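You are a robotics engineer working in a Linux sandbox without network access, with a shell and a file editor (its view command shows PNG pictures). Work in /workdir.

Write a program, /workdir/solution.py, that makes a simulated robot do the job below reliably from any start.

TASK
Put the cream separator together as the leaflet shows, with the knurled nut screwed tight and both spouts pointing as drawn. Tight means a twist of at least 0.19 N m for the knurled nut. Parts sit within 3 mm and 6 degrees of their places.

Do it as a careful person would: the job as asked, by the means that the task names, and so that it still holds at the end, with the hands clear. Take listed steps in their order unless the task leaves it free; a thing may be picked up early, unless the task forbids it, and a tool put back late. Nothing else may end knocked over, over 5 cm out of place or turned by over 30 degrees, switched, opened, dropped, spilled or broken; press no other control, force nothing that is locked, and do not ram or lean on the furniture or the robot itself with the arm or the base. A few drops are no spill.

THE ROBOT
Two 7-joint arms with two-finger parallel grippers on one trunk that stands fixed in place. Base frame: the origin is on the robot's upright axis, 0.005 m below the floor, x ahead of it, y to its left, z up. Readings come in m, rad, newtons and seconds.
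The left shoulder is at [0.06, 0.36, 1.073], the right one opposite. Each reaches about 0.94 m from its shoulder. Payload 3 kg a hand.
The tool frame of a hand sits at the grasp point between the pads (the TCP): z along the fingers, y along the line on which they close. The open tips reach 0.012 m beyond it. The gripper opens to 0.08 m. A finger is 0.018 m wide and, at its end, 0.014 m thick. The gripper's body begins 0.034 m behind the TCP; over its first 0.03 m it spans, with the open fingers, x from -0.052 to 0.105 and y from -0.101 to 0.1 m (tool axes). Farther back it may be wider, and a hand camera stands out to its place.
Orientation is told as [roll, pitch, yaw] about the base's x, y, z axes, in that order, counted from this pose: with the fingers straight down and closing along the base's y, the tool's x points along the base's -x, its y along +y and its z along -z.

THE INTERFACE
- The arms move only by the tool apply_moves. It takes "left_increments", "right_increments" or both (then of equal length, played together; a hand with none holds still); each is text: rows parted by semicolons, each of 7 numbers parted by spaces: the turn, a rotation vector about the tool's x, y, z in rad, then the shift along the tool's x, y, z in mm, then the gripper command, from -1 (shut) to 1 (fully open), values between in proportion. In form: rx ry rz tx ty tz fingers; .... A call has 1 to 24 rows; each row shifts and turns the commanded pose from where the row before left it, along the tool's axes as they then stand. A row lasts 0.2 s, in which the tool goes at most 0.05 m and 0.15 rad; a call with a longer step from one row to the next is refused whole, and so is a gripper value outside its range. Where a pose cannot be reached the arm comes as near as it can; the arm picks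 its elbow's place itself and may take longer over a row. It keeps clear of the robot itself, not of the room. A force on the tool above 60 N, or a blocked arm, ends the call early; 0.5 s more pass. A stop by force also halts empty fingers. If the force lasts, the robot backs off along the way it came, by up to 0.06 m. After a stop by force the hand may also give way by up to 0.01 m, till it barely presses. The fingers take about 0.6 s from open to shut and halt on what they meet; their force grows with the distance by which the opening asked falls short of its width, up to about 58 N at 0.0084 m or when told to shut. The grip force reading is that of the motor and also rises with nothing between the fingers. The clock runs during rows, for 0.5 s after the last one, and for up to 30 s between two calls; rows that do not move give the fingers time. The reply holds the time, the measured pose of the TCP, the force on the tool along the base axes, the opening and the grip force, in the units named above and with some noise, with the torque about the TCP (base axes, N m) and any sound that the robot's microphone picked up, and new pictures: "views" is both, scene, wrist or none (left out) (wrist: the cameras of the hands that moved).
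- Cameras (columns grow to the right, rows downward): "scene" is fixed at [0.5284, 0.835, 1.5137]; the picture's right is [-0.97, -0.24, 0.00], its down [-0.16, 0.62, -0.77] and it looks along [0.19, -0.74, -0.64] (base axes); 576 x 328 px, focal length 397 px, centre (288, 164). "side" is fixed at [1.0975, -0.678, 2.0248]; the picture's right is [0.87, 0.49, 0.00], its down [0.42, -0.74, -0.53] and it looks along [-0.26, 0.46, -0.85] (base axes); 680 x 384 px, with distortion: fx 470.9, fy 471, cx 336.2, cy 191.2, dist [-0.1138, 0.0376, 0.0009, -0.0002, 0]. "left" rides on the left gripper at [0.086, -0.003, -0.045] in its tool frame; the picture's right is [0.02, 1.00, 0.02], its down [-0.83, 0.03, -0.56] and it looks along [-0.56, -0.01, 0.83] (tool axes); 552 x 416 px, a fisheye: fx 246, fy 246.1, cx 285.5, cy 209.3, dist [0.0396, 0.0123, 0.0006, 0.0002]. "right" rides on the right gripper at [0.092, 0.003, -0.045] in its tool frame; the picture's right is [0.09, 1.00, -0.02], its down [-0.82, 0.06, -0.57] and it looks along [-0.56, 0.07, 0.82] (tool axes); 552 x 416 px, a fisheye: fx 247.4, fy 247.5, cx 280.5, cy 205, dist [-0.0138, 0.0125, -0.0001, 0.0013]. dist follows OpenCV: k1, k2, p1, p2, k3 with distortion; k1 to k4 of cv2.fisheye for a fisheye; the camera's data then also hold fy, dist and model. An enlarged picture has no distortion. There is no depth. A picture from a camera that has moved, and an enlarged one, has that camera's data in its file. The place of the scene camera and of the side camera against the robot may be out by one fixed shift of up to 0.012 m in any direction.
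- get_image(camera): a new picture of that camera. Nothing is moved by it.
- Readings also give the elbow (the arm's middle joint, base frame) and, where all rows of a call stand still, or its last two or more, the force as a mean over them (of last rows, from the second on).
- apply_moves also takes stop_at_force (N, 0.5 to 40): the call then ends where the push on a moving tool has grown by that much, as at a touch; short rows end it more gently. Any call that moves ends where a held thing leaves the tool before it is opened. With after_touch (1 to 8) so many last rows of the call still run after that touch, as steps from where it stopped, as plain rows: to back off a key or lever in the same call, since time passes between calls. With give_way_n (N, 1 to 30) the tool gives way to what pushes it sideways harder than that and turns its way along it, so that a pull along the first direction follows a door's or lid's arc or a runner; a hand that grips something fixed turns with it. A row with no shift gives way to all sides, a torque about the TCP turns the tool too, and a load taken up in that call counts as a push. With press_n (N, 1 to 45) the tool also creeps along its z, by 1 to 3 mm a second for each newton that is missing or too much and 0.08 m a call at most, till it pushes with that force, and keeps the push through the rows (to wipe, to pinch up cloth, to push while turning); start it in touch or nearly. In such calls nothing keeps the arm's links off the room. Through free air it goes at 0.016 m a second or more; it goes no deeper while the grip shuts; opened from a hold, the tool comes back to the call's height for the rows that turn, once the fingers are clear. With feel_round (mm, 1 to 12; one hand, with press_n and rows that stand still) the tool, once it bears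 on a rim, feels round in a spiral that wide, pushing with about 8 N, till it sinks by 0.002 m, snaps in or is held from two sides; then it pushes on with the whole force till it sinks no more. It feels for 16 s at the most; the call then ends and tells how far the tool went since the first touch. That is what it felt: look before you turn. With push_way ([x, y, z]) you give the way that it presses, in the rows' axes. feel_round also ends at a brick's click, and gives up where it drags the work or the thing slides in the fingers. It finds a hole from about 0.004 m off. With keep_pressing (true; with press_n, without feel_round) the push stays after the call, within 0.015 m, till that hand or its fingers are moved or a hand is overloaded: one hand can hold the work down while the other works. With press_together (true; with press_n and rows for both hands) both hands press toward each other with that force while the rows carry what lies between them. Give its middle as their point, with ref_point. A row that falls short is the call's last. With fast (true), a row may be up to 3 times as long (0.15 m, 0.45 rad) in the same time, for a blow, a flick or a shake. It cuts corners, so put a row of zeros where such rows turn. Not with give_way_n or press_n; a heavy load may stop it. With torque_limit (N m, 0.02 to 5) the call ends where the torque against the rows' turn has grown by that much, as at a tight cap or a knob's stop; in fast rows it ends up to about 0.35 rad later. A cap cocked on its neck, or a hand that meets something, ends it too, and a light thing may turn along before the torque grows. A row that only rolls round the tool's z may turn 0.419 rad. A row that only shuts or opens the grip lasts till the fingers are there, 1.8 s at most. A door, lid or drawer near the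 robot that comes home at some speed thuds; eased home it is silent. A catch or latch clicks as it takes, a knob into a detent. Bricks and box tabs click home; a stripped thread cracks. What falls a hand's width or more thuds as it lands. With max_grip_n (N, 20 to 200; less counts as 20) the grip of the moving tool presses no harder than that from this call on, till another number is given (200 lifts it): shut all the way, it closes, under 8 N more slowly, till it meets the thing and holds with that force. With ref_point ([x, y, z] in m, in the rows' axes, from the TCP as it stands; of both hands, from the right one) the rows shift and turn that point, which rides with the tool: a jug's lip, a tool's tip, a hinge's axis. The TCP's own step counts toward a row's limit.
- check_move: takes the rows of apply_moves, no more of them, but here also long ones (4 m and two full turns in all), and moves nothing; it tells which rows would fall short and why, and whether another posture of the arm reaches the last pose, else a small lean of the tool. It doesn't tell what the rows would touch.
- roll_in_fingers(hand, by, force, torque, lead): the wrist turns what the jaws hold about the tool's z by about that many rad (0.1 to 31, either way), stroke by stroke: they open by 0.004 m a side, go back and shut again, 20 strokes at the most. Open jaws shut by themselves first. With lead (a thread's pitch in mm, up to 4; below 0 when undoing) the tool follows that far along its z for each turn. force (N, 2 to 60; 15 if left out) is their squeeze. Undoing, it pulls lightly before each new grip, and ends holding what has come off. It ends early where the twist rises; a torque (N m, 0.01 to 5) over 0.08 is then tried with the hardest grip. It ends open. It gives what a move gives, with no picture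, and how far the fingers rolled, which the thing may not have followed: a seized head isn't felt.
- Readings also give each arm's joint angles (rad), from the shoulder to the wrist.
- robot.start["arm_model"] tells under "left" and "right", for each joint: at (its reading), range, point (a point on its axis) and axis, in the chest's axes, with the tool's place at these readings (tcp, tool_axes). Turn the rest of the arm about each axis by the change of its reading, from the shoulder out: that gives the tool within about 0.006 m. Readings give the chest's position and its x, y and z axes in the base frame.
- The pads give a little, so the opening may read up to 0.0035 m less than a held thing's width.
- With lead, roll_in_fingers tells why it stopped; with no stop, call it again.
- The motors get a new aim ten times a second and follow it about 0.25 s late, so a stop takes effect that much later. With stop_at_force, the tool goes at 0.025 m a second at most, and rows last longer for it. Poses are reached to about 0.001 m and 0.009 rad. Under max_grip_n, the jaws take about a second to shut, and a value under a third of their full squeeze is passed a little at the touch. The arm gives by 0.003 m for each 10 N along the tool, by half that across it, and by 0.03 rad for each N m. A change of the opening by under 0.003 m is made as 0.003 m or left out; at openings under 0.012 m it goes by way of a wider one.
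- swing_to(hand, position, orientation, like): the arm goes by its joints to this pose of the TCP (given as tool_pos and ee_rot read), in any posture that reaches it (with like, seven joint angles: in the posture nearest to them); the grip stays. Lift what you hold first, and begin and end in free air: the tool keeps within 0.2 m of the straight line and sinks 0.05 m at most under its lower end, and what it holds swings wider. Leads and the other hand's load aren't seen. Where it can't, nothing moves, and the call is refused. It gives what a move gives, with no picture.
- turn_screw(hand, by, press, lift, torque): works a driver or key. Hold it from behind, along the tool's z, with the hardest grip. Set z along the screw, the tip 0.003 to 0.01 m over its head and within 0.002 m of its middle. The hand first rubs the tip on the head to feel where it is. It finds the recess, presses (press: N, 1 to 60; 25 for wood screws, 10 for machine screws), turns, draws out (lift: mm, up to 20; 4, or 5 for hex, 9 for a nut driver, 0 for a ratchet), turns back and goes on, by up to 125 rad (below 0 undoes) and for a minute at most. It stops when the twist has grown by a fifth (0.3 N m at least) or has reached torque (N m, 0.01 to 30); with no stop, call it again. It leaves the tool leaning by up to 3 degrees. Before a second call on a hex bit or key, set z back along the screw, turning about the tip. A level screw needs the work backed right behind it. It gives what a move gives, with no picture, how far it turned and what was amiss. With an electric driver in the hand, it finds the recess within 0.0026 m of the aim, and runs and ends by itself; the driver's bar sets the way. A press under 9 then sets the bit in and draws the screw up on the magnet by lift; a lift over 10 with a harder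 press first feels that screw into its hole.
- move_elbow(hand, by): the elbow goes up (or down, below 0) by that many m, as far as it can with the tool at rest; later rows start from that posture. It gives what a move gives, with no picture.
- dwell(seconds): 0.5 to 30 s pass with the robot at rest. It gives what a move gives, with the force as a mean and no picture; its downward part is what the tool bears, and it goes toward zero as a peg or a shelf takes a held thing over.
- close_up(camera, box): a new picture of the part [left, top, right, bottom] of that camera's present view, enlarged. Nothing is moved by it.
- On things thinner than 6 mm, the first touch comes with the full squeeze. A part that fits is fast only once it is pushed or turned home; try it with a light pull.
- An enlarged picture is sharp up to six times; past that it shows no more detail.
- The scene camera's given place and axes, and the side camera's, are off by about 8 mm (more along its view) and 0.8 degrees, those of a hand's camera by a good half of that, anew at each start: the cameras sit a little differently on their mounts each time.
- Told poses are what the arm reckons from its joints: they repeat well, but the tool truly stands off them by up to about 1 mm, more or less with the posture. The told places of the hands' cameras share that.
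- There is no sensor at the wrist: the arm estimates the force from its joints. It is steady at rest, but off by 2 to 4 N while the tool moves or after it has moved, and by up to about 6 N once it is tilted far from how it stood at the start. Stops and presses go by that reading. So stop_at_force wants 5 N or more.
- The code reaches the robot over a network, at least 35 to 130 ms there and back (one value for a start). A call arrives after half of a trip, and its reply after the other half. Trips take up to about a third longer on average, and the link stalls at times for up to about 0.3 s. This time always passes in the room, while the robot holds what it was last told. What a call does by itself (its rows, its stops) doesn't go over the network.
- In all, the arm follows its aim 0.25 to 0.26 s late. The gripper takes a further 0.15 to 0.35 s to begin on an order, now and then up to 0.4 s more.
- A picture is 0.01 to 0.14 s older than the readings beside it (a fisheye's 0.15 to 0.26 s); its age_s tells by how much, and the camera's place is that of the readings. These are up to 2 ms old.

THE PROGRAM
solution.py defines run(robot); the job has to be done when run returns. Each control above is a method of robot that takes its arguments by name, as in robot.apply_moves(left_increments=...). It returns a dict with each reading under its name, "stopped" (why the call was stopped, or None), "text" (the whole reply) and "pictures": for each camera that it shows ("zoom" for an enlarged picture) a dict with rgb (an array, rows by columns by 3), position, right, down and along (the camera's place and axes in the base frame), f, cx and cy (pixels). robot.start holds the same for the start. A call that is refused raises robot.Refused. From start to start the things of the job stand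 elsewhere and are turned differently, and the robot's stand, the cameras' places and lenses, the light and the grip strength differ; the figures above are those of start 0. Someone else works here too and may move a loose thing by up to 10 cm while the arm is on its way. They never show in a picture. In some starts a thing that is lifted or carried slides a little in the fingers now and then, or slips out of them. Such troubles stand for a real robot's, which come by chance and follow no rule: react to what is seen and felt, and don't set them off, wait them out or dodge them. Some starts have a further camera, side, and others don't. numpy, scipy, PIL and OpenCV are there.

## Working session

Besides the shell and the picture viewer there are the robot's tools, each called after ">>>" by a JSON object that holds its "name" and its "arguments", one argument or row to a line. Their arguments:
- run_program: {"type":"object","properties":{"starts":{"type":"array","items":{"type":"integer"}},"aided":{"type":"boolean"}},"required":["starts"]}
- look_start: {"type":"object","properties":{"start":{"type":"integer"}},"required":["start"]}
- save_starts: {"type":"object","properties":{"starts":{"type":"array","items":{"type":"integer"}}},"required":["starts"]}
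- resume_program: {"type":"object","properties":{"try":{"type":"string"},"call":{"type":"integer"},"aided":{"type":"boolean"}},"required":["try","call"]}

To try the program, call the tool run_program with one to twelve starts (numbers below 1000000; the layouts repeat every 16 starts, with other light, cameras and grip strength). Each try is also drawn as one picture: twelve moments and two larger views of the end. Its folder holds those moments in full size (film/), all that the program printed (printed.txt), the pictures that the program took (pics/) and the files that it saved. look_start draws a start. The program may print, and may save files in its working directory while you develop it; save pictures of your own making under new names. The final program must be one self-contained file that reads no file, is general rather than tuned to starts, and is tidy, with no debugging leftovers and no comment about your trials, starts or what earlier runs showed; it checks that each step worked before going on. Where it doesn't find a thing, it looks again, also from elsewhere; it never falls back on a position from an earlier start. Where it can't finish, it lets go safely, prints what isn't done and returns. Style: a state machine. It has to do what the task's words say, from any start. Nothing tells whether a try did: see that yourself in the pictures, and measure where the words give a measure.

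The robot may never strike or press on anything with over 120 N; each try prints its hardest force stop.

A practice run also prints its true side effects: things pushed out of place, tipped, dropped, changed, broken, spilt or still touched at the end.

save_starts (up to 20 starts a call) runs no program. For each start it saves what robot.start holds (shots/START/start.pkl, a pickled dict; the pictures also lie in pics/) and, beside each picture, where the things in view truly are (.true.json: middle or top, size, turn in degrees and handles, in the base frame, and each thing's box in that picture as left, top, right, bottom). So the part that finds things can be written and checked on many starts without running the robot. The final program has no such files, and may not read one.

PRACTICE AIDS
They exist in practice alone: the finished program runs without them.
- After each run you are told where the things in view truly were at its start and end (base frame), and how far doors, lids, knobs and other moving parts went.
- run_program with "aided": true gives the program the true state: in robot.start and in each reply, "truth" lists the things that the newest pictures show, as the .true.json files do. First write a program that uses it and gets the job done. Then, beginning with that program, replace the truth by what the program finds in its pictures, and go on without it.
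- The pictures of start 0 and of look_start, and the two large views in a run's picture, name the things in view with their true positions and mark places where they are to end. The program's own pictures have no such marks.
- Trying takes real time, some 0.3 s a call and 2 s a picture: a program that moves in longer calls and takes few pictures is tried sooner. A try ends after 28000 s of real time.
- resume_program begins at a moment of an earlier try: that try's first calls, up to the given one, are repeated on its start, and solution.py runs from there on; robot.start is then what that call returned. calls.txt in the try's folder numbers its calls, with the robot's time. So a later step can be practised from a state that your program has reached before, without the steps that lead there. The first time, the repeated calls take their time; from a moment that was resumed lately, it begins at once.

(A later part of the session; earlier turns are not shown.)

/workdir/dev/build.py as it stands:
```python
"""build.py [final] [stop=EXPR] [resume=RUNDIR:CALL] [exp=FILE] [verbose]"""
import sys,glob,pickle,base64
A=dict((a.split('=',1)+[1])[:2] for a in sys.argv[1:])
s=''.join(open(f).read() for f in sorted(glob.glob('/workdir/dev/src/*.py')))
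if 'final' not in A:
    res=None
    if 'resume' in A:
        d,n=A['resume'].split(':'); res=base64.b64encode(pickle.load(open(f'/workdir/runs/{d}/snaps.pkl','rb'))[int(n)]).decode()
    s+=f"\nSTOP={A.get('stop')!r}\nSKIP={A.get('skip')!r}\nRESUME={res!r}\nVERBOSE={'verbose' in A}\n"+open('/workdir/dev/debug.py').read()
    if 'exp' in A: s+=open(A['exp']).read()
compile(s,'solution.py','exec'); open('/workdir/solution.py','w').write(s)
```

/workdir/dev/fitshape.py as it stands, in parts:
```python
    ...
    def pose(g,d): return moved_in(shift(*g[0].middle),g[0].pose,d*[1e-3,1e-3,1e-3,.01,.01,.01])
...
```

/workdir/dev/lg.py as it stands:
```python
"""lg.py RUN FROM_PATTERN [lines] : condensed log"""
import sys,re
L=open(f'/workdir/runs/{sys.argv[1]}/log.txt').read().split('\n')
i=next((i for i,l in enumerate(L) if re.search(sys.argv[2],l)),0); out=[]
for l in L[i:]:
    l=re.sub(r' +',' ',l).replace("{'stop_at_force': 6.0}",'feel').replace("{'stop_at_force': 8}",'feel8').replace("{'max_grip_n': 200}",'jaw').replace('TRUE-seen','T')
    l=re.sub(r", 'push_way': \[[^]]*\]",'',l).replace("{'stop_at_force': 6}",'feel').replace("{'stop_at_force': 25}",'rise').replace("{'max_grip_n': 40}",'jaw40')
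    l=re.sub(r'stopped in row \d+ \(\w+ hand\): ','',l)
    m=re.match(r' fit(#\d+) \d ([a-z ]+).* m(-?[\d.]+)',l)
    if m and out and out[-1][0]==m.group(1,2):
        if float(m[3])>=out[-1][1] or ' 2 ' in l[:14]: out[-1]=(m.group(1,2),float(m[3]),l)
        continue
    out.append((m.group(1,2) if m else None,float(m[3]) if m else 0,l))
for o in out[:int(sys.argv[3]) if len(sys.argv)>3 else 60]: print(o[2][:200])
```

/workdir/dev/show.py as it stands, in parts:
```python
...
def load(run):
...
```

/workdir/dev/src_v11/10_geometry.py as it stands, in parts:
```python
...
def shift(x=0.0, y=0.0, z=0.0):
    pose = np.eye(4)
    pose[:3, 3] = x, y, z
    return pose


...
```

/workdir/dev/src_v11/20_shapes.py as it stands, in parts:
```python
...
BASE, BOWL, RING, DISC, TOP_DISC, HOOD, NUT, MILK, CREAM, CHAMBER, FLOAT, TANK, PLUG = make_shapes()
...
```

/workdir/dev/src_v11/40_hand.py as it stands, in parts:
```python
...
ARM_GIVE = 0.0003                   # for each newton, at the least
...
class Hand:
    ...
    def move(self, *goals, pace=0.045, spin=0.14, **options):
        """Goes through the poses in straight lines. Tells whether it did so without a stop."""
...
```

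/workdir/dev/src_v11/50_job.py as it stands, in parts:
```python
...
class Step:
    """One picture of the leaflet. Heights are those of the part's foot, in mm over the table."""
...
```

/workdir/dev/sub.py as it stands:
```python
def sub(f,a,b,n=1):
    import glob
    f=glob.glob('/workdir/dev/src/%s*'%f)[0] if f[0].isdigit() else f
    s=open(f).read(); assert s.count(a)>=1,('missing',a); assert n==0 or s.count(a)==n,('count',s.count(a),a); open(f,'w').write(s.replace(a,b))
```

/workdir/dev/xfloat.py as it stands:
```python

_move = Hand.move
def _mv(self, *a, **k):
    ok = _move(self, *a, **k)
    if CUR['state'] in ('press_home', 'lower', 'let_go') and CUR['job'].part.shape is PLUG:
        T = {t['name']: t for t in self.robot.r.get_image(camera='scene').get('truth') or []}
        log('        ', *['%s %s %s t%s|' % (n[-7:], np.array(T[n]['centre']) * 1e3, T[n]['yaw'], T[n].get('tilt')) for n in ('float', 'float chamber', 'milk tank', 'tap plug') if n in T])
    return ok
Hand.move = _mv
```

```bash
cd /workdir/dev; python3 - <<'EOF'
from sub import sub
sub('40','''        """Pushes in short steps, till the force is reached or the tool has sunk by the most."""
        lowest = self.pose[2, 3] - most
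        for _ in range(40):
            moved = self.move(shift(z=-0.002) @ self.aim)
            if not moved or self.force[2] > force or self.pose[2, 3] < lowest:
                break
''','''        """Pushes step by step, till the force is reached or the tool has sunk by the most."""
        lowest = self.pose[2, 3] - most
        for _ in range(30):
            step = min(ARM_GIVE * (force - self.force[2]), self.pose[2, 3] - lowest)
            if step < 0 or not self.move(shift(z=-max(step, 0.002)) @ self.aim):
                break
''')
sub('50','''        hand.move(shift(z=-0.016) @ hand.aim, pace=0.004)   # in one go: a halt at the mouth rattles the stack
''','''        hand.move(shift(z=-0.024) @ hand.aim, pace=0.013)   # briskly past the socket's edge, where it chatters
''')
EOF
python3 build.py resume=086_start90:406 verbose exp=xfloat.py "stop=state=='check'"
```

```text
(no output)
```

>>> {"name": "resume_program", "arguments": {
  "try": "086_start90",
  "call": 406,
  "aided": true
}}

```text
start 90: the program ran to its end; ended at 867 s after 32 calls; force stops 0; side effects: none; picture: runs/092_start90/film.png
truly, at the start (base frame, m): bowl bottom middle [0.915, -0.177, 0.773], turned -136.0 degrees; rubber ring middle [0.702, -0.376, 0.756]; cone disc middle [0.618, -0.307, 0.763], turned -9.0 degrees; cone disc middle [0.626, -0.386, 0.763], turned 75.0 degrees; cone disc middle [0.634, -0.465, 0.763], turned 6.0 degrees; cone disc middle [0.642, -0.545, 0.763], turned 176.0 degrees; top disc middle [0.694, -0.299, 0.77], turned -160.0 degrees; bowl hood middle [0.636, -0.084, 0.761], turned -53.0 degrees; milk spout middle [0.834, -0.348, 0.762], turned -62.0 degrees; cream spout middle [0.665, 0.21, 0.753], turned 50.0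 degrees; float chamber middle [0.857, 0.061, 0.758], turned -98.0 degrees; float middle [0.648, 0.007, 0.75], turned -95.0 degrees; milk tank middle [0.839, 0.226, 0.776], turned -80.0 degrees; tap plug middle [0.71, -0.559, 0.788], turned -43.0 degrees; knurled nut middle [0.692, -0.468, 0.751], turned -115.0 degrees; drying board middle [0.668, -0.422, 0.754], turned -84.0 degrees
truly, at the end (base frame, m): milk spout middle [0.738, -0.092, 0.832], turned 120.0 degrees; cream spout middle [0.738, -0.155, 0.872], turned -119.0 degrees; float chamber middle [0.755, -0.124, 0.91], turned -111.0 degrees; milk tank middle [0.754, -0.124, 0.969], turned -107.0 degrees; tap plug middle [0.755, -0.124, 0.976], turned -89.0 degrees; drying board middle [0.668, -0.422, 0.754], turned -84.0 degrees
done 14, real 62 s
```

```bash
cd /workdir/dev; sed 's/  */ /g' ../runs/092_start90/log.txt | cut -c1-190 | sed 's/ {} / /; s/chamber/ch/; s/lk tank/tk/; s/ap plug/pl/' | tail -n +2| paste - - | sed 's/Tz.*o 0.01[0-9]* [0-9.]*//' | cut -c1-260 | head -50
```

```text
 #407 [ 756.4 -122.9 1025.5] F [-0.1, -0.7, 21.0]  	 float [ 756. -123. 915.] -109.0 t0| ch [ 756. -123. 910.] -112.0 t0| tk [ 756. -122. 969.] -107.0 t0| pl [ 757. -122. 988.] -89.0 t0|
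 #408 [ 757.1 -122.8 1016.4] F [-0.2, -0.8, 20.7]  	 float [ 756. -123. 915.] -109.0 t0| ch [ 756. -123. 910.] -112.0 t0| tk [ 756. -122. 969.] -107.0 t0| pl [ 757. -122. 979.] -89.0 t0|
 #409 [ 757.1 -122.8 1013.3] F [-1.7, -0.7, 30.1]  	 float [ 756. -123. 915.] -109.0 t0| ch [ 756. -123. 910.] -112.0 t0| tk [ 756. -122. 969.] -107.0 t0| pl [ 757. -122. 976.] -89.0 t0|
 #410 [ 757.2 -122.7 1013.3] F [-3.2, -1.2, 38.6]  	 float [ 756. -123. 915.] -109.0 t0| ch [ 756. -123. 910.] -112.0 t0| tk [ 756. -122. 969.] -107.0 t0| pl [ 757. -122. 976.] -89.0 t0|
 #411 [ 757.3 -122.7 1013.2] F [-5.6, -1.7, 43.8]  	 float [ 756. -123. 915.] -109.0 t0| ch [ 756. -123. 910.] -112.0 t0| tk [ 757. -122. 969.] -107.0 t0| pl [ 757. -122. 976.] -89.0 t0|
 #412 [ 757.3 -122.7 1013.2] F [-8.3, -2.3, 48.4]  	 float [ 756. -123. 915.] -109.0 t0| ch [ 756. -123. 910.] -112.0 t0| tk [ 757. -122. 969.] -107.0 t0| pl [ 757. -122. 976.] -89.0 t0|
 #413 [ 757.4 -122.7 1013.2] F [-7.6, -2.5, 50.5]  	 float [ 756. -123. 915.] -109.0 t0| ch [ 756. -123. 910.] -112.0 t0| tk [ 757. -122. 969.] -107.0 t0| pl [ 757. -122. 976.] -89.0 t0|
 #414 [ 757.4 -122.7 1013.1] F [-3.4, -1.7, 27.2]  	 float [ 756. -123. 915.] -109.0 t0| ch [ 756. -123. 910.] -112.0 t0| tk [ 757. -122. 969.] -107.0 t0| pl [ 757. -122. 976.] -89.0 t0|
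 #415 [ 757.3 -122.6 1013.1] F [0.3, -0.8, 13.8]  	 float [ 756. -123. 915.] -109.0 t0| ch [ 756. -123. 910.] -112.0 t0| tk [ 757. -122. 969.] -107.0 t0| pl [ 757. -122. 976.] -89.0 t0|
 #416 [ 756.9 -122.5 1013.1] F [1.2, 0.5, 6.0]  	 float [ 756. -123. 915.] -109.0 t0| ch [ 756. -123. 910.] -112.0 t0| tk [ 756. -122. 969.] -107.0 t0| pl [ 757. -122. 976.] -89.0 t0|
 #417 [ 756.8 -122.5 1013.1] F [0.4, 0.3, 4.2]  	 float [ 756. -123. 915.] -109.0 t0| ch [ 756. -123. 910.] -112.0 t0| tk [ 756. -122. 969.] -107.0 t0| pl [ 757. -122. 976.] -89.0 t0|
 #418 [ 756.9 -122.4 1013.1] F [0.3, 0.2, 1.8]  	 float [ 756. -123. 915.] -109.0 t0| ch [ 756. -123. 910.] -112.0 t0| tk [ 756. -122. 969.] -107.0 t0| pl [ 757. -122. 976.] -89.0 t0|
 #419 [ 755.1 -123.5 1013.1] F [0.9, 0.2, 0.8]  	 float [ 755. -124. 915.] -109.0 t0| ch [ 755. -123. 910.] -112.0 t0| tk [ 754. -123. 969.] -107.0 t0| pl [ 755. -123. 976.] -89.0 t0|
 #420 [ 754.8 -124.3 1013.4] F [0.2, 0.3, 0.6]  	 float [ 755. -124. 915.] -109.0 t0| ch [ 755. -124. 910.] -112.0 t0| tk [ 754. -124. 970.] -107.0 t0| pl [ 755. -124. 976.] -89.0 t0|
@420 t863 r57/87MB let_go tpl right	 #421 {'max_grip_n': 200} [ 754.7 -124.2 1014.8] F [0.0, 0.4, 2.6] Tz 0.1 o 0.025 0.1 
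 float [ 755. -124. 915.] -109.0 t0| ch [ 755. -124. 910.] -111.0 t0| tk [ 754. -124. 969.] -107.0 t0| pl [ 755. -124. 976.] -89.0 t0|	 #422 {'stop_at_force': 25} [ 755. -124.7 1063.6] F [1.7, 0.2, 2.2] Tz 0.04 o 0.025 0.1 
 float [ 755. -124. 915.] -109.0 t0| ch [ 755. -124. 910.] -111.0 t0| tk [ 754. -124. 969.] -107.0 t0| pl [ 755. -124. 976.] -89.0 t0|	
```

```bash
cd /workdir/dev; grep -n "cal " ../runs/086_start89/log.txt | cut -c1-140; python3 lg.py 086_start89 'check knurled' 200 | grep "fit\|line_up\|check\|let_go" | cut -c1-120; python3 - <<'EOF'
import pickle,numpy as np
J=pickle.load(open('/workdir/runs/086_start89/joints.pkl','rb'))
print([(j[0],*np.round(np.array(j[-6:])*1e3,1).tolist()) for j in J[-18:-8]])
V=pickle.load(open('/workdir/runs/086_start89/views.pkl','rb'))
print([(t['name'],t['centre']) for t in V[-3]['truth']])
EOF
```

```text
5:    cal [ 0.3 -0.3  4.5] [-8.  -3.2 -4.3] [714.3  96.7 737.9] s 0.9830 err 0.63 [71 74 69 68 69 65 66 69]
6:    cal [ 0.2 -0.6  5. ] [-8.  -2.5 -4.1] [714.3  96.7 737.3] s 0.9823 err 0.70 [71 74 69 68 69 65 66 69 79 69]
12:    cal [0.7 1.4 2.6] [ 5.2 10.5  0.9] [714.4  95.4 736.7] s 0.9806 err 0.55 [70 55 62 60 55 61 64 54]
13:    cal [0.1 1.7 2.4] [ 5.7 12.5  1.6] [714.4  95.3 737. ] s 0.9809 err 0.56 [70 55 62 60 55 61 64 54 70 77]
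@283 t595 r1070/324MB check knurled nut right
 fit#285 1 knurled nut [714.6 95.1 870.9] h73.5 t1.1 m0.52 T [ 0.4 -0.2 -1.8] yaw 165.0 tilt 0 z [0.87, 0.881]
 fit#287 2 knurled nut [714.3 96.2 869.5] h67.6 t0.2 m0.43 T [ 0.7 -1.2 -0.4] yaw 165.0 tilt 0 z [0.87, 0.881]
 fit#289 1 milk spout [ 862.3 -182.4 738.2] h151.2 t0.0 m0.78 T [ 1. -0.2 -0.7] yaw 152.0 tilt 0 z [0.738, 0.789]
 fit#291 2 milk spout [ 862.5 -182.1 737.3] h151.1 t0.0 m0.73 T [ 0.8 -0.5 0.1] yaw 152.0 tilt 0 z [0.738, 0.789]
@297 t619 r1096/324MB line_up milk spout right
 fit#298 1 milk spout [714.1 96.8 905.9] h127.2 t0.8 m0.71 T [ 0.7 -1. -0.1] yaw 128.0 tilt 1 z [0.904, 0.959]
 fit#298 1 base [714.6 96.5 737.3] h0.0 t0.0 m0.66 
@304 t632 r1112/324MB let_go milk spout right
@306 t636 r1115/324MB check milk spout right
 fit#308 1 milk spout [713.7 96.2 803.1] h128.1 t0.1 m0.77 T [ 0.7 -0.4 -0.7] yaw 128.0 tilt 0 z [0.802, 0.853]
 fit#312 1 cream spout [580.5 468.1 737.1] h-94.5 t0.0 m0.77 T [-0.2 0. 0.3] yaw -94.0 tilt 0 z [0.738, 0.773]
 fit#314 1 cream spout [575.6 475.1 737.2] h-91.1 t0.0 m0.00 T [-4.7 64. 0.1] yaw -95.0 tilt 0 z [0.738, 0.773]
 fit#324 1 cream spout [570.7 538.6 737. ] h-95.3 t0.0 m0.84 T [0.2 0.5 0.3] yaw -95.0 tilt 0 z [0.738, 0.773]
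 fit#326 2 cream spout [570.7 538.5 737. ] h-95.4 t0.0 m0.80 T [0.2 0.6 0.4] yaw -95.0 tilt 0 z [0.738, 0.773]
@334 t694 r1174/324MB line_up cream spout left
 fit#335 1 cream spout [714.6 95.7 906.8] h-113.3 t1.4 m0.70 T [0.3 0.2 1.1] yaw -113.0 tilt 1 z [0.905, 0.945]
 fit#335 1 milk spout [714.4 95. 802.2] h126.3 t0.0 m0.68 T [0. 0.8 0.3] yaw 128.0 tilt 0 z [0.802, 0.853]
@341 t705 r1190/324MB let_go cream spout left
@343 t709 r1194/324MB check cream spout left
 fit#345 1 cream spout [713.9 96. 847. ] h-112.2 t0.2 m0.78 T [ 0.6 -0.1 0.4] yaw -112.0 tilt 0 z [0.848, 0.883]
 fit#347 1 float chamber [838.9 164.7 737. ] h0.0 t0.0 m0.82 T [0.1 0.3 0.4] yaw -107.0 tilt 0 z [0.738, 0.783]
 fit#349 2 float chamber [839. 164.8 737. ] h0.0 t0.0 m0.62 T [0. 0.2 0.4] yaw -107.0 tilt 0 z [0.738, 0.783]
@354 t727 r1215/324MB line_up float chamber left
 fit#355 1 float chamber [715.6 96.1 906.5] h-5.0 t0.9 m0.75 T [0.6 0.6 0.9] yaw -113.0 tilt 1 z [0.906, 0.954]
 fit#355 1 cream spout [713.8 96. 847. ] h-112.5 t0.0 m0.74 T [ 0.6 -0.2 0.3] yaw -112.0 tilt 0 z [0.848, 0.883]
@361 t735 r1227/324MB let_go float chamber left
@363 t739 r1230/324MB check float chamber left
 fit#365 1 float chamber [714.1 96.7 876.4] h-5.0 t0.2 m0.84 T [0.9 0.3 1. ] yaw -115.0 tilt 0 z [0.877, 0.922]
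 fit#367 1 float [641.6 306.5 736.8] h0.0 t0.0 m0.76 T [1.4 0.5 0.5] yaw -88.0 tilt 0 z [0.737, 0.767]
 fit#369 2 float [642.5 306.7 737. ] h0.0 t0.0 m0.49 T [0.5 0.3 0.3] yaw -88.0 tilt 0 z [0.737, 0.767]
@375 t760 r1250/324MB line_up float left
 fit#376 1 float [714.5 95. 947. ] h-21.2 t0.5 m0.55 T [ 0.5 -0.1 0.3] yaw -110.0 tilt 0 z [0.947, 0.977]
 fit#377 1 float chamber [714. 96.3 876.5] h-7.4 t0.0 m0.79 T [1. 0.7 1. ] yaw -115.0 tilt 0 z [0.877, 0.922]
@380 t767 r1260/324MB let_go float left
@382 t771 r1263/324MB check float left
 fit#384 1 float [714.3 97.1 889. ] h-21.2 t0.2 m0.66 T [ 0.6 -0.1 1.3] yaw -111.0 tilt 0 z [0.89, 0.919]
 fit#387 1 milk tank [764.5 453.2 737.6] h-4.7 t0.0 m0.70 T [0.5 0.8 0.1] yaw -83.0 tilt 0 z [0.737, 0.814]
 fit#389 2 milk tank [764.4 453.5 737. ] h-4.7 t0.0 m0.66 T [0.6 0.5 0.7] yaw -83.0 tilt 0 z [0.737, 0.814]
@394 t794 r1289/324MB line_up milk tank left
 fit#395 1 milk tank [713.8 93.6 995. ] h-36.6 t0.9 m0.67 T [ 0.2 -0.2 -0.3] yaw -114.0 tilt 1 z [0.993, 1.074]
 fit#395 1 float chamber [714. 96.3 876.5] h-7.4 t0.0 m0.68 T [1. 0.7 1. ] yaw -115.0 tilt 0 z [0.877, 0.922]
@399 t801 r1301/324MB let_go milk tank left
@401 t805 r1305/324MB check milk tank left
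 fit#403 1 milk tank [713.6 96.6 916.7] h-35.5 t0.4 m0.73 T [ 0.2 0.4 -0. ] yaw -115.0 tilt 0 z [0.916, 0.993]
 fit#406 1 tap plug [ 703.3 -280.7 747.7] h149.3 t0.0 m0.78 T [-0.3 -0.3 -0. ] yaw 149.0 tilt 0 z [0.747, 0.828]
 fit#408 2 tap plug [ 702.9 -280.5 747.2] h149.4 t0.0 m0.68 T [ 0.1 -0.5 0.6] yaw 149.0 tilt 0 z [0.747, 0.828]
@414 t834 r1332/324MB line_up tap plug right
 fit#415 1 tap plug [ 713.7 96.3 1018.6] h97.5 t0.9 m0.72 T [ 0.7 -0.9 0.2] yaw 98.0 tilt 1 z [1.018, 1.099]
 fit#416 1 milk tank [713.6 98.1 915.7] h-37.4 t0.0 m0.45 T [ 0.4 -1.1 0.9] yaw -115.0 tilt 0 z [0.916, 0.993]
@457 t871 r1459/324MB let_go tap plug right
@459 t875 r1463/324MB check tap plug right
 fit#461 1 tap plug [714.4 96.6 920.5] h97.3 t0.8 m0.78 T [1.1 0.2 0.2] yaw 97.0 tilt 1 z [0.92, 1.001]
 fit#465 1 milk spout [713.7 96.7 802.2] h128.3 t0.0 m0.73 T [ 0.8 -0.9 0.3] yaw 128.0 tilt 0 z [0.802, 0.853]
 fit#467 1 cream spout [714. 95.9 847. ] h-112.2 t0.0 m0.57 T [ 0.4 -0.1 0.3] yaw -112.0 tilt 0 z [0.848, 0.883]
[(449, 417.1, 520.3, 1169.2, 713.6, 99.0, 997.3), (450, 417.1, 520.3, 1169.2, 712.8, 99.8, 997.4), (451, 417.1, 520.4, 1169.2, 713.7, 98.2, 997.4), (452, 417.1, 520.4, 1169.2, 713.7, 98.2, 997.4), (453, 417.1, 520.4, 1169.2, 713.7, 98.2, 997.4), (454, 417.1, 520.4, 1169.2, 714.6, 97.3, 997.3), (455, 417.1, 520.4, 1169.2, 714.6, 97.3, 997.3), (456, 417.1, 520.3, 1169.2, 714.8, 97.8, 997.3), (457, 417.1, 520.3, 1169.2, 713.9, 98.0, 997.4), (458, 417.1, 520.4, 1169.2, 713.9, 98.0, 997.4)]
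[('bowl bottom', [0.715, 0.095, 0.845]), ('rubber ring', [0.716, 0.095, 0.818]), ('cone disc', [0.715, 0.095, 0.826]), ('cone disc', [0.715, 0.095, 0.831]), ('cone disc', [0.715, 0.095, 0.835]), ('cone disc', [0.715, 0.095, 0.839]), ('top disc', [0.715, 0.095, 0.85]), ('bowl hood', [0.715, 0.095, 0.845]), ('milk spout', [0.694, 0.122, 0.828]), ('cream spout', [0.702, 0.065, 0.865]), ('float chamber', [0.715, 0.097, 0.9]), ('float', [0.715, 0.098, 0.905]), ('milk tank', [0.715, 0.096, 0.955]), ('tap plug', [0.715, 0.097, 0.961]), ('knurled nut', [0.715, 0.095, 0.875]), ('drying board', [0.66, -0.155, 0.756])]
```

```bash
cd /workdir/dev; python3 - <<'EOF'
from sub import sub
sub('50','''    slack: float = 0.0              # so much higher it may stand till the nut has drawn it down
''','''    slack: float = 0.0              # so much higher it may stand till the nut has drawn it down
    follow: float = 1.0             # share of the lower part's offset that it has to go along with
''')
sub('50','''    Step(CREAM, MILK, 112, 146),
    Step(CHAMBER, CREAM, 142, 148),
    Step(FLOAT, CHAMBER, 155, 188),
    Step(TANK, CHAMBER, 182, 188),
''','''    Step(CREAM, MILK, 112, 146, follow=0.7),
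    Step(CHAMBER, CREAM, 142, 148, follow=0.7),
    Step(FLOAT, CHAMBER, 155, 188, follow=0.5),
    Step(TANK, CHAMBER, 182, 188, follow=0.8),
''')
sub('50','''            self.goal[:2, 3] = seen.pose[:2, 3]
        return self.set_down''','''            self.goal[:2, 3] += self.step.follow * (seen.pose[:2, 3] - self.goal[:2, 3])
        return self.set_down''')
EOF
python3 lg.py 086_start84 'take bowl bottom' 70 | cut -c1-170
```

```text
@77 t160 r188/322MB take bowl bottom right
 #80 feel8 [ 801.9 -149.4 778.4] F [0.0, 2.1, -1.1] Tz 0.14 o 0.0353 0.0 
 #81 jaw40 [ 801.9 -149.4 778.2] F [0.1, 2.1, -1.1] Tz 0.13 o 0.019 41.8 
 #82 rise [ 801.2 -149. 807.5] F [0.5, 1.1, -3.2] Tz -0.03 o 0.0181 41.6 
@82 t169 r196/322MB carry bowl bottom right
@83 t172 r199/322MB line_up bowl bottom right
 fit#84 1 bowl bottom [738.7 -62.2 835.2] h10.5 t23.1 m0.28 T [ 1.5 1.9 -16.6] yaw -47.0 tilt 34 z [0.803, 0.899]
PRINT line_up: the bowl bottom isn't seen in the hand
 in hand: shift [0. 0. 0.] turn [0. 0. 0.]
@84 t172 r201/322MB recover bowl bottom right
 #85 rise [723.7 -34.4 965.8] F [-0.5, -0.3, -2.7] Tz -0.19 o 0.0178 41.8 
@85 t177 r206/322MB carry bowl bottom right
@86 t178 r208/322MB line_up bowl bottom right
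 fit#87 1 bowl bottom [740.2 -61.7 837.8] h12.9 t23.8 m0.24 T [ 2.7 1.9 -19. ] yaw -46.0 tilt 35 z [0.802, 0.899]
PRINT line_up: the bowl bottom isn't seen in the hand
 in hand: shift [0. 0. 0.] turn [0. 0. 0.]
@87 t178 r210/322MB recover bowl bottom right
 #88 rise [724. -34.8 965.8] F [-1.9, 2.5, -2.4] Tz -0.13 o 0.0178 41.4 
@88 t183 r215/322MB carry bowl bottom right
@89 t185 r217/322MB line_up bowl bottom right
 fit#90 1 bowl bottom [738.7 -62.1 835.1] h10.5 t23.2 m0.28 T [ 2.4 2.6 -16.5] yaw -46.0 tilt 35 z [0.802, 0.899]
PRINT line_up: the bowl bottom isn't seen in the hand
 in hand: shift [0. 0. 0.] turn [0. 0. 0.]
@90 t185 r220/322MB recover bowl bottom right
 #91 rise [723.6 -34.4 965.8] F [0.0, 1.5, -2.6] Tz -0.07 o 0.0178 42.1 
@91 t190 r225/322MB set_down bowl bottom right
 #94 feel [622.1 161.8 811.9] F [-0.5, 2.5, 0.6] Tz 0.06 o 0.0178 42.2 touch
 #95 jaw [620.6 161.1 811.8] F [-0.4, 1.7, -0.1] Tz -0.06 o 0.0348 0.0 
 #96 rise [621. 160.9 861.4] F [-0.8, 2.0, -0.9] Tz -0.22 o 0.0348 0.1 
@96 t202 r239/322MB choose bowl bottom right
 grip bowl bottom right yaw 149 lean 0.00 reach 0.032 room 0.024
@96 t202 r240/322MB approach bowl bottom right
 fit#99 1 bowl bottom [610.8 182.6 731.9] h-161.1 t0.0 m0.14 T [-17.8 15.4 -1.1] yaw 126.0 tilt 0 z [0.731, 0.801]
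PRINT approach: the bowl bottom is no longer where it was
@99 t210 r248/322MB recover bowl bottom right
 #101 rise [618.5 158.8 974.4] F [0.9, 2.0, -0.7] Tz -0.19 o 0.0348 0.0 
@101 t216 r251/322MB look_for bowl bottom right
 locate#109 8 first 0.62 bowl bottom [592. 198.3 730.1] h-1.0 t0.2 m0.82 T [ 0.8 -0.3 0.7] yaw 126.0 tilt 0 z [0.731, 0.801]
 bowl bottom [592.1 198.3 730. ] h-1.0 t0.0 m0.80 T [ 0.9 -0.3 0.7] yaw 126.0 tilt 0 z [0.731, 0.801]
@109 t235 r273/322MB choose bowl bottom left
 grip bowl bottom left yaw 59 lean 0.00 reach 0.238 room 0.022
@109 t235 r273/322MB approach bowl bottom left
 fit#111 1 bowl bottom [592. 198.2 730.7] h-1.0 t0.0 m0.82 T [ 1. -0.2 0.1] yaw 126.0 tilt 0 z [0.731, 0.801]
 fit#113 2 bowl bottom [592. 198.3 730.6] h-1.0 t0.0 m0.77 T [ 1. -0.3 0.1] yaw 126.0 tilt 0 z [0.731, 0.801]
@113 t245 r282/322MB take bowl bottom left
 #116 feel8 [591.8 198.1 778.4] F [1.8, -0.2, -0.5] Tz -0.03 o 0.0355 0.2 
 #117 jaw40 [591.8 198.1 778.5] F [1.1, -0.1, -0.5] Tz 0.0 o 0.0176 42.5 
 #118 rise [592.1 198.3 807.7] F [-0.1, 0.6, -2.0] Tz -0.07 o 0.0176 41.6 
@118 t254 r292/322MB carry bowl bottom left
@119 t257 r297/322MB line_up bowl bottom left
 fit#120 1 bowl bottom [722.4 -35.8 837.1] h-18.8 t0.1 m0.78 T [ 0.5 -0.2 -0.3] yaw 108.0 tilt 0 z [0.837, 0.908]
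 fit#121 1 base [724.1 -34.9 730.7] h0.0 t0.0 m0.68 
 in hand: shift [0.5 0.3 0.2] turn [-0. 0.3 -0.5]
@121 t257 r302/322MB lower bowl bottom left
 #124 feel [723.9 -35.4 858.7] F [-1.5, -2.2, 0.1] Tz 0.01 o 0.0176 42.4 touch
@124 t262 r309/322MB find_flats bowl bottom left
 #125 {'stop_at_force': 14} [724.1 -35.4 858.9] F [-0.9, -1.7, 1.3] Tz 0.02 o 0.0176 42.4 touch
 #130 {'stop_at_force': 14} [723.8 -35.4 858.3] F [1.2, 0.0, 0.3] Tz 0.04 o 0.0176 41.6 touch
 #136 {'stop_at_force': 14} [724. -35.3 847.2] F [-0.2, 0.3, -1.0] Tz 0.07 o 0.0176 41.3 
@136 t279 r336/322MB let_go bowl bottom left
 #137 jaw [724. -35.3 847.3] F [-0.2, -2.0, -0.6] Tz 0.05 o 0.0306 0.1 
 #138 rise [724.2 -35.2 896.5] F [-0.8, 1.8, -0.6] Tz -0.08 o 0.0306 0.0 
@138 t283 r339/322MB check bowl bottom left
 fit#140 1 bowl bottom [724. -34.9 799. ] h-40.2 t0.3 m0.87 T [ 0.8 -0.1 -0.2] yaw 87.0 tilt 0 z [0.799, 0.87]
@140 t284 r342/322MB choose rubber ring left
 grip rubber ring right yaw 96 lean 0.35 reach 0.081 room 0.008
@140 t284 r342/322MB approach rubber ring left
 fit#144 1 rubber ring [ 658.9 -235.4 749.3] h0.0 t0.0 m0.85 T [0.1 0.4 0. ] yaw None tilt None z 0.752
 fit#146 2 rubber ring [ 658.5 -234.9 748.8] h0.0 t0.0 m0.54 T [ 0.5 -0.1 0.5] yaw None tilt None z 0.752
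@146 t298 r354/322MB take rubber ring right
```

```bash
cd /workdir/dev; cat src/30_vision.py
```

```text
# ---------------------------------------------------------------------------------------------
# Seeing
# ---------------------------------------------------------------------------------------------

def sample(image, pixels):
    """The image's values at pixel places of any array shape; zero outside it."""
    flat = pixels.reshape(-1, 2)
    padded = np.zeros((-(-max(len(flat), 1) // 512) * 512, 2), np.float32)
    padded[:len(flat)] = flat
    values = cv2.remap(image, padded.reshape(-1, 512, 2), None, cv2.INTER_LINEAR)
    values = values.reshape(len(padded), -1)
    return values[:len(flat)].reshape(*pixels.shape[:-1], values.shape[1])


def camera_pose(picture):
    pose = shift(*picture["position"])
    axes = np.stack([picture["right"], picture["down"], picture["along"]], 1)
    pose[:3, :3] = Rotation.from_matrix(axes).as_matrix()
    return pose


def lens_pixels(lens, points):
    """Where points, given in the camera's frame, show in its picture."""
    x, y, z = points[..., 0], points[..., 1], points[..., 2]
    if lens.get("model") == "fisheye":
        off_axis = np.hypot(x, y) + 1e-9
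        angle = np.arctan2(off_axis, z)
        gain = angle * np.polyval([*lens["dist"][::-1], 1.0], angle ** 2) / off_axis
    else:
        gain = 1 / np.maximum(z, 1e-3)
    return np.stack([lens["cx"] - 0.5 + lens["f"] * gain * x,
                     lens["cy"] - 0.5 + lens.get("fy", lens["f"]) * gain * y], -1)


class View:
    """A hand camera's picture, with the poses of the camera (eye) and the tool."""

    def __init__(self, picture, tool, mount, opening):
        self.picture, self.tool, self.eye = picture, tool, tool @ mount
        self.gripper = finger_boxes(opening)
        self.blurred = {}

    @cached_property
    def gradient(self):
        image = cv2.GaussianBlur(np.sqrt(self.picture["rgb"].astype(np.float32) + 4), (0, 0), 1.1)
        return cv2.Sobel(image, -1, 1, 0) / 8, cv2.Sobel(image, -1, 0, 1) / 8

    @cached_property
    def grain(self):
        """The gradient below which an edge can't be told from noise."""
        across, down = self.gradient
        strength = np.sqrt((across ** 2 + down ** 2).sum(2))
        return 2.6 * np.quantile(np.append(strength[strength > 1e-3], 0.02), 0.35)

    @cached_property
    def edge_map(self):
        """Thinned edges, as the cosine and sine of twice their normal's angle."""
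        across, down = self.gradient
        xx, xy, yy = (across ** 2).sum(2), (across * down).sum(2), (down ** 2).sum(2)
        spread = np.hypot(xx - yy, 2 * xy) + 1e-9
        strength = np.sqrt((xx + yy + spread) / 2)
        angle = np.arctan2(2 * xy, xx - yy) / 2
        here = np.dstack(np.indices(strength.shape)[::-1])
        normal = np.dstack([np.cos(angle), np.sin(angle)])
        ridge = ((strength >= sample(strength, here + normal)[..., 0])
                 & (strength > sample(strength, here - normal)[..., 0]))
        weight = ridge * strength ** 4 / (strength ** 4 + self.grain ** 4) / spread
        return np.dstack([weight * (xx - yy), weight * 2 * xy]).astype(np.float32)

    @cached_property
    def tones(self):
        return np.log(cv2.GaussianBlur(self.picture["rgb"].astype(np.float32), (0, 0), 1.0) + 6)

    @cached_property
    def colours(self):
        red, green, blue = self.tones.transpose(2, 0, 1)
        masks = {"red": red - green > 0.45,
                 "blue": (blue - red > 0.4) & (blue - green > 0.15),
                 "yellow": (green - blue > 0.4) & (abs(red - green - 0.28) < 0.33)}
        plain = ~(masks["red"] | masks["blue"] | masks["yellow"])
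        greenness = green - (red + blue) / 2
        table = np.quantile(np.append(greenness[plain], 0), 0.8)
        masks["grey"] = plain & (greenness < table - 0.08)
        return {name: mask.astype(np.float32) for name, mask in masks.items()}

    def pixels(self, points):
        return lens_pixels(self.picture, apply(inverse(self.eye), points))

    def pixel_size(self, point):
        """The length that one pixel covers at a point."""
        ends = self.pixels(np.array([point, point + MM * self.eye[:3, 0]]))
        return MM / np.linalg.norm(ends[1] - ends[0])

    def shows(self, points):
        """Which points lie in the picture and aren't behind the gripper."""
        pixels = self.pixels(points)
        seen = ((pixels > 3) & (pixels < np.array(self.picture["rgb"].shape[1::-1]) - 4)).all(1)
        eye = place_of(inverse(self.tool) @ self.eye)
        rays = apply(inverse(self.tool), points) - eye + 1e-9
        for low, high in self.gripper:
            ends = np.stack([(low - eye - MM / 2) / rays, (high - eye + MM / 2) / rays])
            enters, leaves = ends.min(0).max(1), ends.max(0).min(1)
            seen &= ~((enters < leaves) & (enters < 1) & (leaves > 0))
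        return seen

    def project_edges(self, points, tangents):
        pixels = self.pixels(points)
        along = unit(self.pixels(points + 1e-4 * tangents) - pixels)
        return pixels, np.stack([-along[..., 1], along[..., 0]], -1)

    def agreement(self, pixels, normals, blur):
        """About 1 where the picture has an edge with that normal, about 0 elsewhere."""
        if blur not in self.blurred:
            self.blurred[blur] = cv2.GaussianBlur(self.edge_map, (0, 0), blur) * blur * 2.5
        found = sample(self.blurred[blur], pixels)
        x, y = normals[..., 0], normals[..., 1]
        return np.minimum(found[..., 0] * (x * x - y * y) + found[..., 1] * 2 * x * y, 1.0)

    def nearest_edges(self, pixels, normals, window):
        """Looks for an edge along each normal; gives whether there is one, and where."""
        offsets = steps(window + 0.5, 0.5)
        probes = pixels[:, None] + offsets[:, None] * normals[:, None]
        across, down = (sample(image, probes) for image in self.gradient)
        strength = np.linalg.norm(across * normals[:, None, :1] + down * normals[:, None, 1:], axis=2)
        whole = np.sqrt((across ** 2 + down ** 2).sum(2))[:, 1:-1]
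        before, at, after = strength[:, :-2], strength[:, 1:-1], strength[:, 2:]
        peak = (at >= before) & (at > after) & (at > 0.7 * self.grain) & (at > 0.85 * whole)
        worth = peak * np.sqrt(at) * np.exp(-(offsets[1:-1] / window) ** 2)
        best = np.arange(len(pixels)), worth.argmax(1)
        fine = 0.25 * (before - after)[best] / np.minimum((before - 2 * at + after)[best], -1e-9)
        return worth[best] > 0, pixels + normals * (offsets[best[1] + 1] + fine)[:, None]


def outline(view, body, others=()):
    """The body's edges that the view should show, as points and tangents in the base frame."""
    shape, eye = body.shape, place_of(view.eye)
    samples = shape.samples
    if shape.holds and tilt_of(body.pose) > 0.5:
        samples = np.vstack([samples, *shape.underside, *shape.contour(apply(inverse(body.drawing), eye))])
    points = apply(body.drawing, samples[:, :3])
    tangents = samples[:, 3:6] @ body.pose[:3, :3].T
    bulge = unit(np.cross(tangents, eye - points)) * samples[:, 6:] * body.size
    rounded = samples[:, 6] > 0
    points = np.vstack([points + bulge, (points - bulge)[rounded]])
    tangents = np.vstack([tangents, tangents[rounded]])
    seen = view.shows(points)
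    for blocker in (body, *others):
        seen[seen] = ~blocker.hides(points[seen], eye)
    return points[seen], tangents[seen]


def rate(view, points, tangents, blur):
    """How well each of many outlines matches the picture."""
    scores = view.agreement(*view.project_edges(points, tangents), max(1, round(blur)))
    return scores.sum(1) / max(points.shape[1], 20)


def search(view, guesses, span, others=(), axes=np.eye(3)):
    """The best match among the guessed bodies, each shifted by up to span along two axes."""
    pixel = view.pixel_size(guesses[0].middle)
    step = max(span / 14, 1.5 * pixel)
    best = guesses[0].at(guesses[0].pose, -1.0)
    for body in guesses:
        points, tangents = outline(view, body, others)
        moved = np.zeros(3)
        for reach, stride, skip in ((span, step, 2), (2 * step, max(step / 4, pixel), 1)):
            shifts = moved + grid(steps(reach, stride), steps(reach, stride)) @ axes.T
            ratings = rate(view, points[::skip] + shifts[:, None], tangents[::skip],
                           0.7 * stride / pixel)
            moved = shifts[ratings.argmax()]
        if ratings.max() > best.match:
            best = body.at(shift(*moved) @ body.pose, ratings.max())
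    return best


def pair_edges(view, body, window, others=()):
    """Points of the body's drawing with the edge pixels found for them, and the edges' normals."""
    points, tangents = outline(view, body, others)
    pixels, normals = view.project_edges(points, tangents)
    found, pixels = view.nearest_edges(pixels, normals, window)
    return apply(inverse(body.drawing), points[found]), pixels[found], normals[found]


def misfit(view, eye, body, pairs):
    points, pixels, normals = pairs
    shown = lens_pixels(view.picture, apply(inverse(eye) @ body.drawing, points))
    return ((shown - pixels) * normals).sum(1)


def solve(errors, values, leeway, tolerances=(2.0, 1.0, 0.7)):
    """Robust least squares on errors in pixels; each value is expected within its leeway of 0."""
    leeway = np.asarray(leeway, float)
    free = np.flatnonzero(leeway)
    values = np.array(values, float)
    for tolerance in tolerances:
        now = errors(values)
        slopes = np.stack([(errors(values + 1e-6 * np.eye(len(values))[i]) - now) / 1e-6
                           for i in free], 1) * leeway[free]
        weights = 0.3 / (1 + (now / tolerance) ** 2)
        normal = slopes.T @ (slopes * weights[:, None]) + np.eye(len(free))
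        pull = slopes.T @ (now * weights) + values[free] / leeway[free]
        values[free] -= np.linalg.solve(normal, pull) * leeway[free]
    return values


def match_of(views, body, others=()):
    scores = np.concatenate([view.agreement(*view.project_edges(*outline(view, body, others)), 1)
                             for view in views])
    return scores.sum() / max(len(scores), 25)


def refine(views, body, leeway, others=(), windows=(4, 2.5, 2), frame=None):
    """Fits a body's pose to the views; leeway limits its shift and turn along the frame's axes."""
    def posed(values):
        return body.at(moved_in(shift(*body.middle) if frame is None else frame, body.pose, values))

    def errors(values):
        return np.concatenate([misfit(view, view.eye, posed(values), pairs)
                               for view, pairs in zip(views, paired)])

    leeway = np.array(leeway, float)
    leeway[5] *= body.shape.period > 0 or leeway[3] > 0
    change = np.zeros(6)
    for window in windows:
        paired = [pair_edges(view, posed(change), window, others) for view in views]
        change = solve(errors, change, leeway)
    return body.at(posed(change).pose, match_of(views, posed(change), others))


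def swarm(view, body, leeway, frame, others, draws):
    """The best few of many random poses round the body's, drawn ever more narrowly."""
    points, tangents = outline(view, body, others)
    points, tangents = apply(inverse(frame), points[::2]), tangents[::2] @ frame[:3, :3]
    moves = np.zeros((1, 6))
    for spread, blur, keep in ((1.2, 1.2, 40), (0.4, 0.8, 20), (0.15, 0.5, 10), (0.06, 0.3, 5)):
        count = 4000 // len(moves)
        scatter = draws.laplace(size=(len(moves), count, 6)) * np.linspace(0, 1, count)[:, None] ** 0.3
        moves = (moves[:, None] + spread * scatter * leeway).reshape(-1, 6)
        turns = Rotation.from_rotvec(-moves[:, 3:]).as_matrix()
        ratings = rate(view, apply(frame, points @ turns + moves[:, None, :3]),
                       tangents @ turns @ frame[:3, :3].T, blur * MM / view.pixel_size(body.middle))
        ranking = np.argsort(0.005 * abs(moves / leeway).sum(1) - ratings)
        if count < len(moves):
            ranking = ranking[np.sort(np.unique(ranking // count, return_index=True)[1])]
        moves = moves[ranking[:keep]]
    return [body.at(moved_in(frame, body.pose, move)) for move in moves]


def hunt(view, body, leeway, frame, others=()):
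    """Finds a body that may be shifted and turned any way, by about leeway in the frame."""
    draws = np.random.default_rng(0)
    for widening in (1, 2, 1):
        guesses = [body] + swarm(view, body, np.multiply(leeway, widening), frame, others, draws)
        body = best_of([refine([view], guess, leeway, others, (3, 2), frame) for guess in guesses], -1)
        if body.match > 0.7:
            break
    return body


HELD_ACROSS = (0.0012, 0.0003, 0.0025, 0.01, 0.08, 0.01)
HELD_BY_WALL = (0.0015, 0.0005, 0.002, 0.025, 0.05, 0.06)
NEAR_ITS_SEAT = (0.0025, 0.0025, 0.003, 0.05, 0.05, 0.08)
ON_ITS_AXIS = (0.0005, 0.0005, 0.0005, 0, 0, 0.1)
ON_ITS_LEVEL = (0.01, 0.01, 0, 0, 0, 0.1)
UPRIGHT = (0.01, 0.01, 0.01, 0, 0, 0.1)
ANY_WAY = (0.01, 0.01, 0.01, 0.15, 0.15, 0.15)


def on_level(view, body, level):
    """The body moved along the line of sight till its foot is at that height."""
    sight = body.middle - place_of(view.eye)
    return body.at(shift(*sight * (level - body.pose[2, 3]) / sight[2]) @ body.pose, body.match)


def best_of(bodies, least):
    """The body that matches best, or None where none matches that well."""
    return max((body for body in bodies if body.match > least), key=lambda body: body.match, default=None)


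def stands_free(body, others, shifts=np.zeros((1, 3))):
    """At which of the shifts the body isn't in the very place of another one."""
    free = np.ones(len(shifts), bool)
    for other in others:
        offsets = body.middle + shifts - other.middle
        free &= np.hypot(offsets[:, 0], offsets[:, 1]) > 0.9 * max(body.radius, other.radius)
    return free


def colour_share(view, body, shifts):
    """How much of the body's face has its colour, at each of many shifts."""
    face = circle(*body.shape.face)[:, :3]
    face = apply(body.drawing, face[::len(face) // 8])
    return sample(view.colours[body.shape.colour], view.pixels(face + shifts[:, None])).mean((1, 2))


def has_its_colour(view, body):
    """Bare metal passes in any case, as it mirrors what is round it."""
    return body.shape.colour == "grey" or colour_share(view, body, np.zeros((1, 3)))[0] > 0.25


def spun(body, angles):
    return [body.at(body.pose @ turn(z=angle)) for angle in angles]


def upright(body):
    """The ways in which a standing body may be turned, as far as they look different."""
    return spun(body, np.arange(0, np.pi, 0.2) if body.shape is PLUG else [0.0])


def tumbled(body, step=0.26):
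    """The body turned about its middle to lie every way."""
    most = np.pi / 2 if body.shape in (RING, NUT) else np.pi    # these two have like faces
    to_foot = shift(z=-body.shape.height * body.size / 2)
    return [body.at(standing(body.middle, way) @ turn(x=tilt) @ to_foot)
            for tilt in np.linspace(0, most, round(most / step) + 1)
            for way in np.linspace(0, 2 * np.pi, int(2 * np.pi * np.sin(tilt) / step) + 1, False)]


def perched(ring):
    """The ways in which the ring may lie across the bowl's rim instead of in its seat."""
    return [ring.at(ring.pose @ turn(z=way) @ shift(off, 0, 0.008) @ turn(y=-0.2))
            for way in np.arange(0, 2 * np.pi, np.pi / 8) for off in (0.005, 0.01, 0.015)]


def candidates(view, guesses, span, count, others=(), leeway=ON_ITS_LEVEL):
    """The places within span of the guessed bodies where the picture looks most like one."""
    step = 2.5 * view.pixel_size(guesses[0].middle)
    shifts = grid(steps(span, step), steps(span, step))
    cells = np.floor(shifts[:, :2] / 0.12) @ [1, 1000]
    ratings = np.zeros((len(guesses), len(shifts)), np.float32)
    for row, guess in enumerate(guesses):
        coloured = (colour_share(view, guess, shifts) > 0.55) & stands_free(guess, others, shifts)
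        for cell in np.unique(cells[coloured]):
            inside = coloured & (cells == cell)
            centre = shifts[inside].mean(0)
            points, tangents = outline(view, guess.at(shift(*centre) @ guess.pose))
            skip = len(points) // 70 + 1
            ratings[row, inside] = rate(view, points[::skip] + shifts[inside, None] - centre,
                                        tangents[::skip], 2)
    found = []
    while len(found) < count and ratings.max() > 0.25:
        row, column = np.unravel_index(ratings.argmax(), ratings.shape)
        ratings[:, np.linalg.norm(shifts - shifts[column], axis=1) < 0.015] = 0
        guess = guesses[row].at(shift(*shifts[column]) @ guesses[row].pose)
        guess = search(view, [guess], 3 * step, others)
        if guess.shape.period > np.pi:
            guess = best_heading([view], guess, np.pi)
        found.append(refine([view], guess, leeway, others, (2.5, 2)))
    return found


def new_things(view, before, body, known):
    """The places, on the body's level, where something of its colour has come into the picture."""
    corners = body.middle + grid((-0.1, 0.1), (-0.1, 0.1))
    then, now = (np.float32(picture.pixels(corners)) for picture in (before, view))
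    stress_hue, slack = np.float32(2.5 * np.eye(3) - 0.5), np.ones((7, 7))
    old, new = before.tones @ stress_hue, view.tones @ stress_hue
    old = cv2.warpPerspective(old, cv2.getPerspectiveTransform(then, now), new.shape[1::-1],
                              new.copy(), borderMode=cv2.BORDER_TRANSPARENT)
    old += np.median(new - old)
    change = np.maximum(new - cv2.dilate(old, slack), cv2.erode(old, slack) - new).max(2)
    mask = np.uint8((change > 0.3) * view.colours[body.shape.colour])
    for other in known:
        covered = cv2.convexHull(np.int32(view.pixels(apply(other.pose, 1.05 * other.hull))))
        cv2.fillConvexPoly(mask, covered, 0)
    mask = cv2.morphologyEx(mask, cv2.MORPH_OPEN, np.ones((3, 3)))
    count, blobs = cv2.connectedComponents(cv2.dilate(mask, slack, iterations=2))
    to_level = cv2.getPerspectiveTransform(now, np.float32(corners[:, :2]))
    places = []
    for blob in range(1, count):
        pixels = np.float32(np.argwhere(blobs * mask == blob)[:, ::-1])
        centre, radius = cv2.minEnclosingCircle(cv2.perspectiveTransform(pixels[None], to_level))
        if 0.45 < radius / body.extent < 2.2:
            places.append(np.array([*centre, body.middle[2]]))
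    return places


def locate(views, guesses, others=()):
    """The best fit to two views among the guessed bodies, which may be off in any direction."""
    fits = []
    for first, second in (views, views[::-1]):
        found = [search(first, [guess], 0.025, axes=first.eye[:3, :3]) for guess in guesses]
        for body in sorted(found, key=lambda body: -body.match)[:6]:
            body = refine([first], body, ANY_WAY, others, (8, 5, 3))
            sight = unit(body.middle - place_of(first.eye))
            axes = np.stack([sight, 0.2 * np.cross(sight, second.eye[:3, 2]), sight], 1)
            body = search(second, [body], 0.035, others, axes)
            if body.shape.period > np.pi:
                body = best_heading(views, body, np.pi)
            fits.append(refine(views, body, ANY_WAY, others, (8, 5, 3, 2)))
    return best_of(fits, -1)


def best_heading(views, body, span):
    """The body turned about its axis till what stands out of it matches best."""
    samples = body.shape.samples
    samples = samples[np.hypot(samples[:, 0], samples[:, 1]) > body.shape.radius + 1]

    def rating(guess):
        points, tangents = apply(guess.drawing, samples[:, :3]), samples[:, 3:6] @ guess.pose[:3, :3].T
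        total = 0.0
        for view in views:
            pixels, normals = view.project_edges(points, tangents)
            total += view.agreement(pixels, normals, 2).mean()
            total += sample(view.colours[body.shape.colour], pixels).mean()
        return total

    return max(spun(body, steps(span, 0.015)), key=rating)


def drawn_direction(view, plan, colour):
    """The heading of the spout of that colour in the leaflet's view from above, or None."""
    points = np.vstack([apply(turn(z=0.011 * radius), circle(radius, 0)[:, :3]) for radius in range(94, 118)])
    weights = sample(view.colours[colour], view.pixels(apply(plan.drawing, points)))[:, 0]
    x, y, _ = weights @ unit(points)
    if 0.015 < weights.mean() < 0.06 and np.hypot(x, y) > 0.98 * weights.sum():
        return np.arctan2(y, x)
    return None


def calibrate(sightings, mount, base):
    """Finds the camera's true seat on the hand, and the base's place and size with it.

    Each sighting is a view, with the base or the fingers as fitted to that view alone. Gives the
    mount, the base and the remaining error in pixels.
    """
    def model(values):
        fitted = Body(BASE, shift(*values[6:9]) @ base.pose, base.size * (1 + values[9]))
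        return mount @ shift(*values[:3]) @ turn(*values[3:6]), fitted

    def errors(values):
        seat, fitted = model(values)
        return np.concatenate([
            misfit(view, view.tool @ seat, fitted if seen.shape is BASE else seen.at(view.tool), pairs)
            for (view, seen), pairs in zip(sightings, paired)])

    paired = [pair_edges(view, seen, 2) for view, seen in sightings]
    leeway = [0.003] * 3 + [0.005] * 3 + [0.01] * 3 + [0.05]
    values = solve(errors, np.zeros(10), leeway, (50, 10, 3, 3, 2))
    return *model(values), np.median(abs(errors(values)))
```

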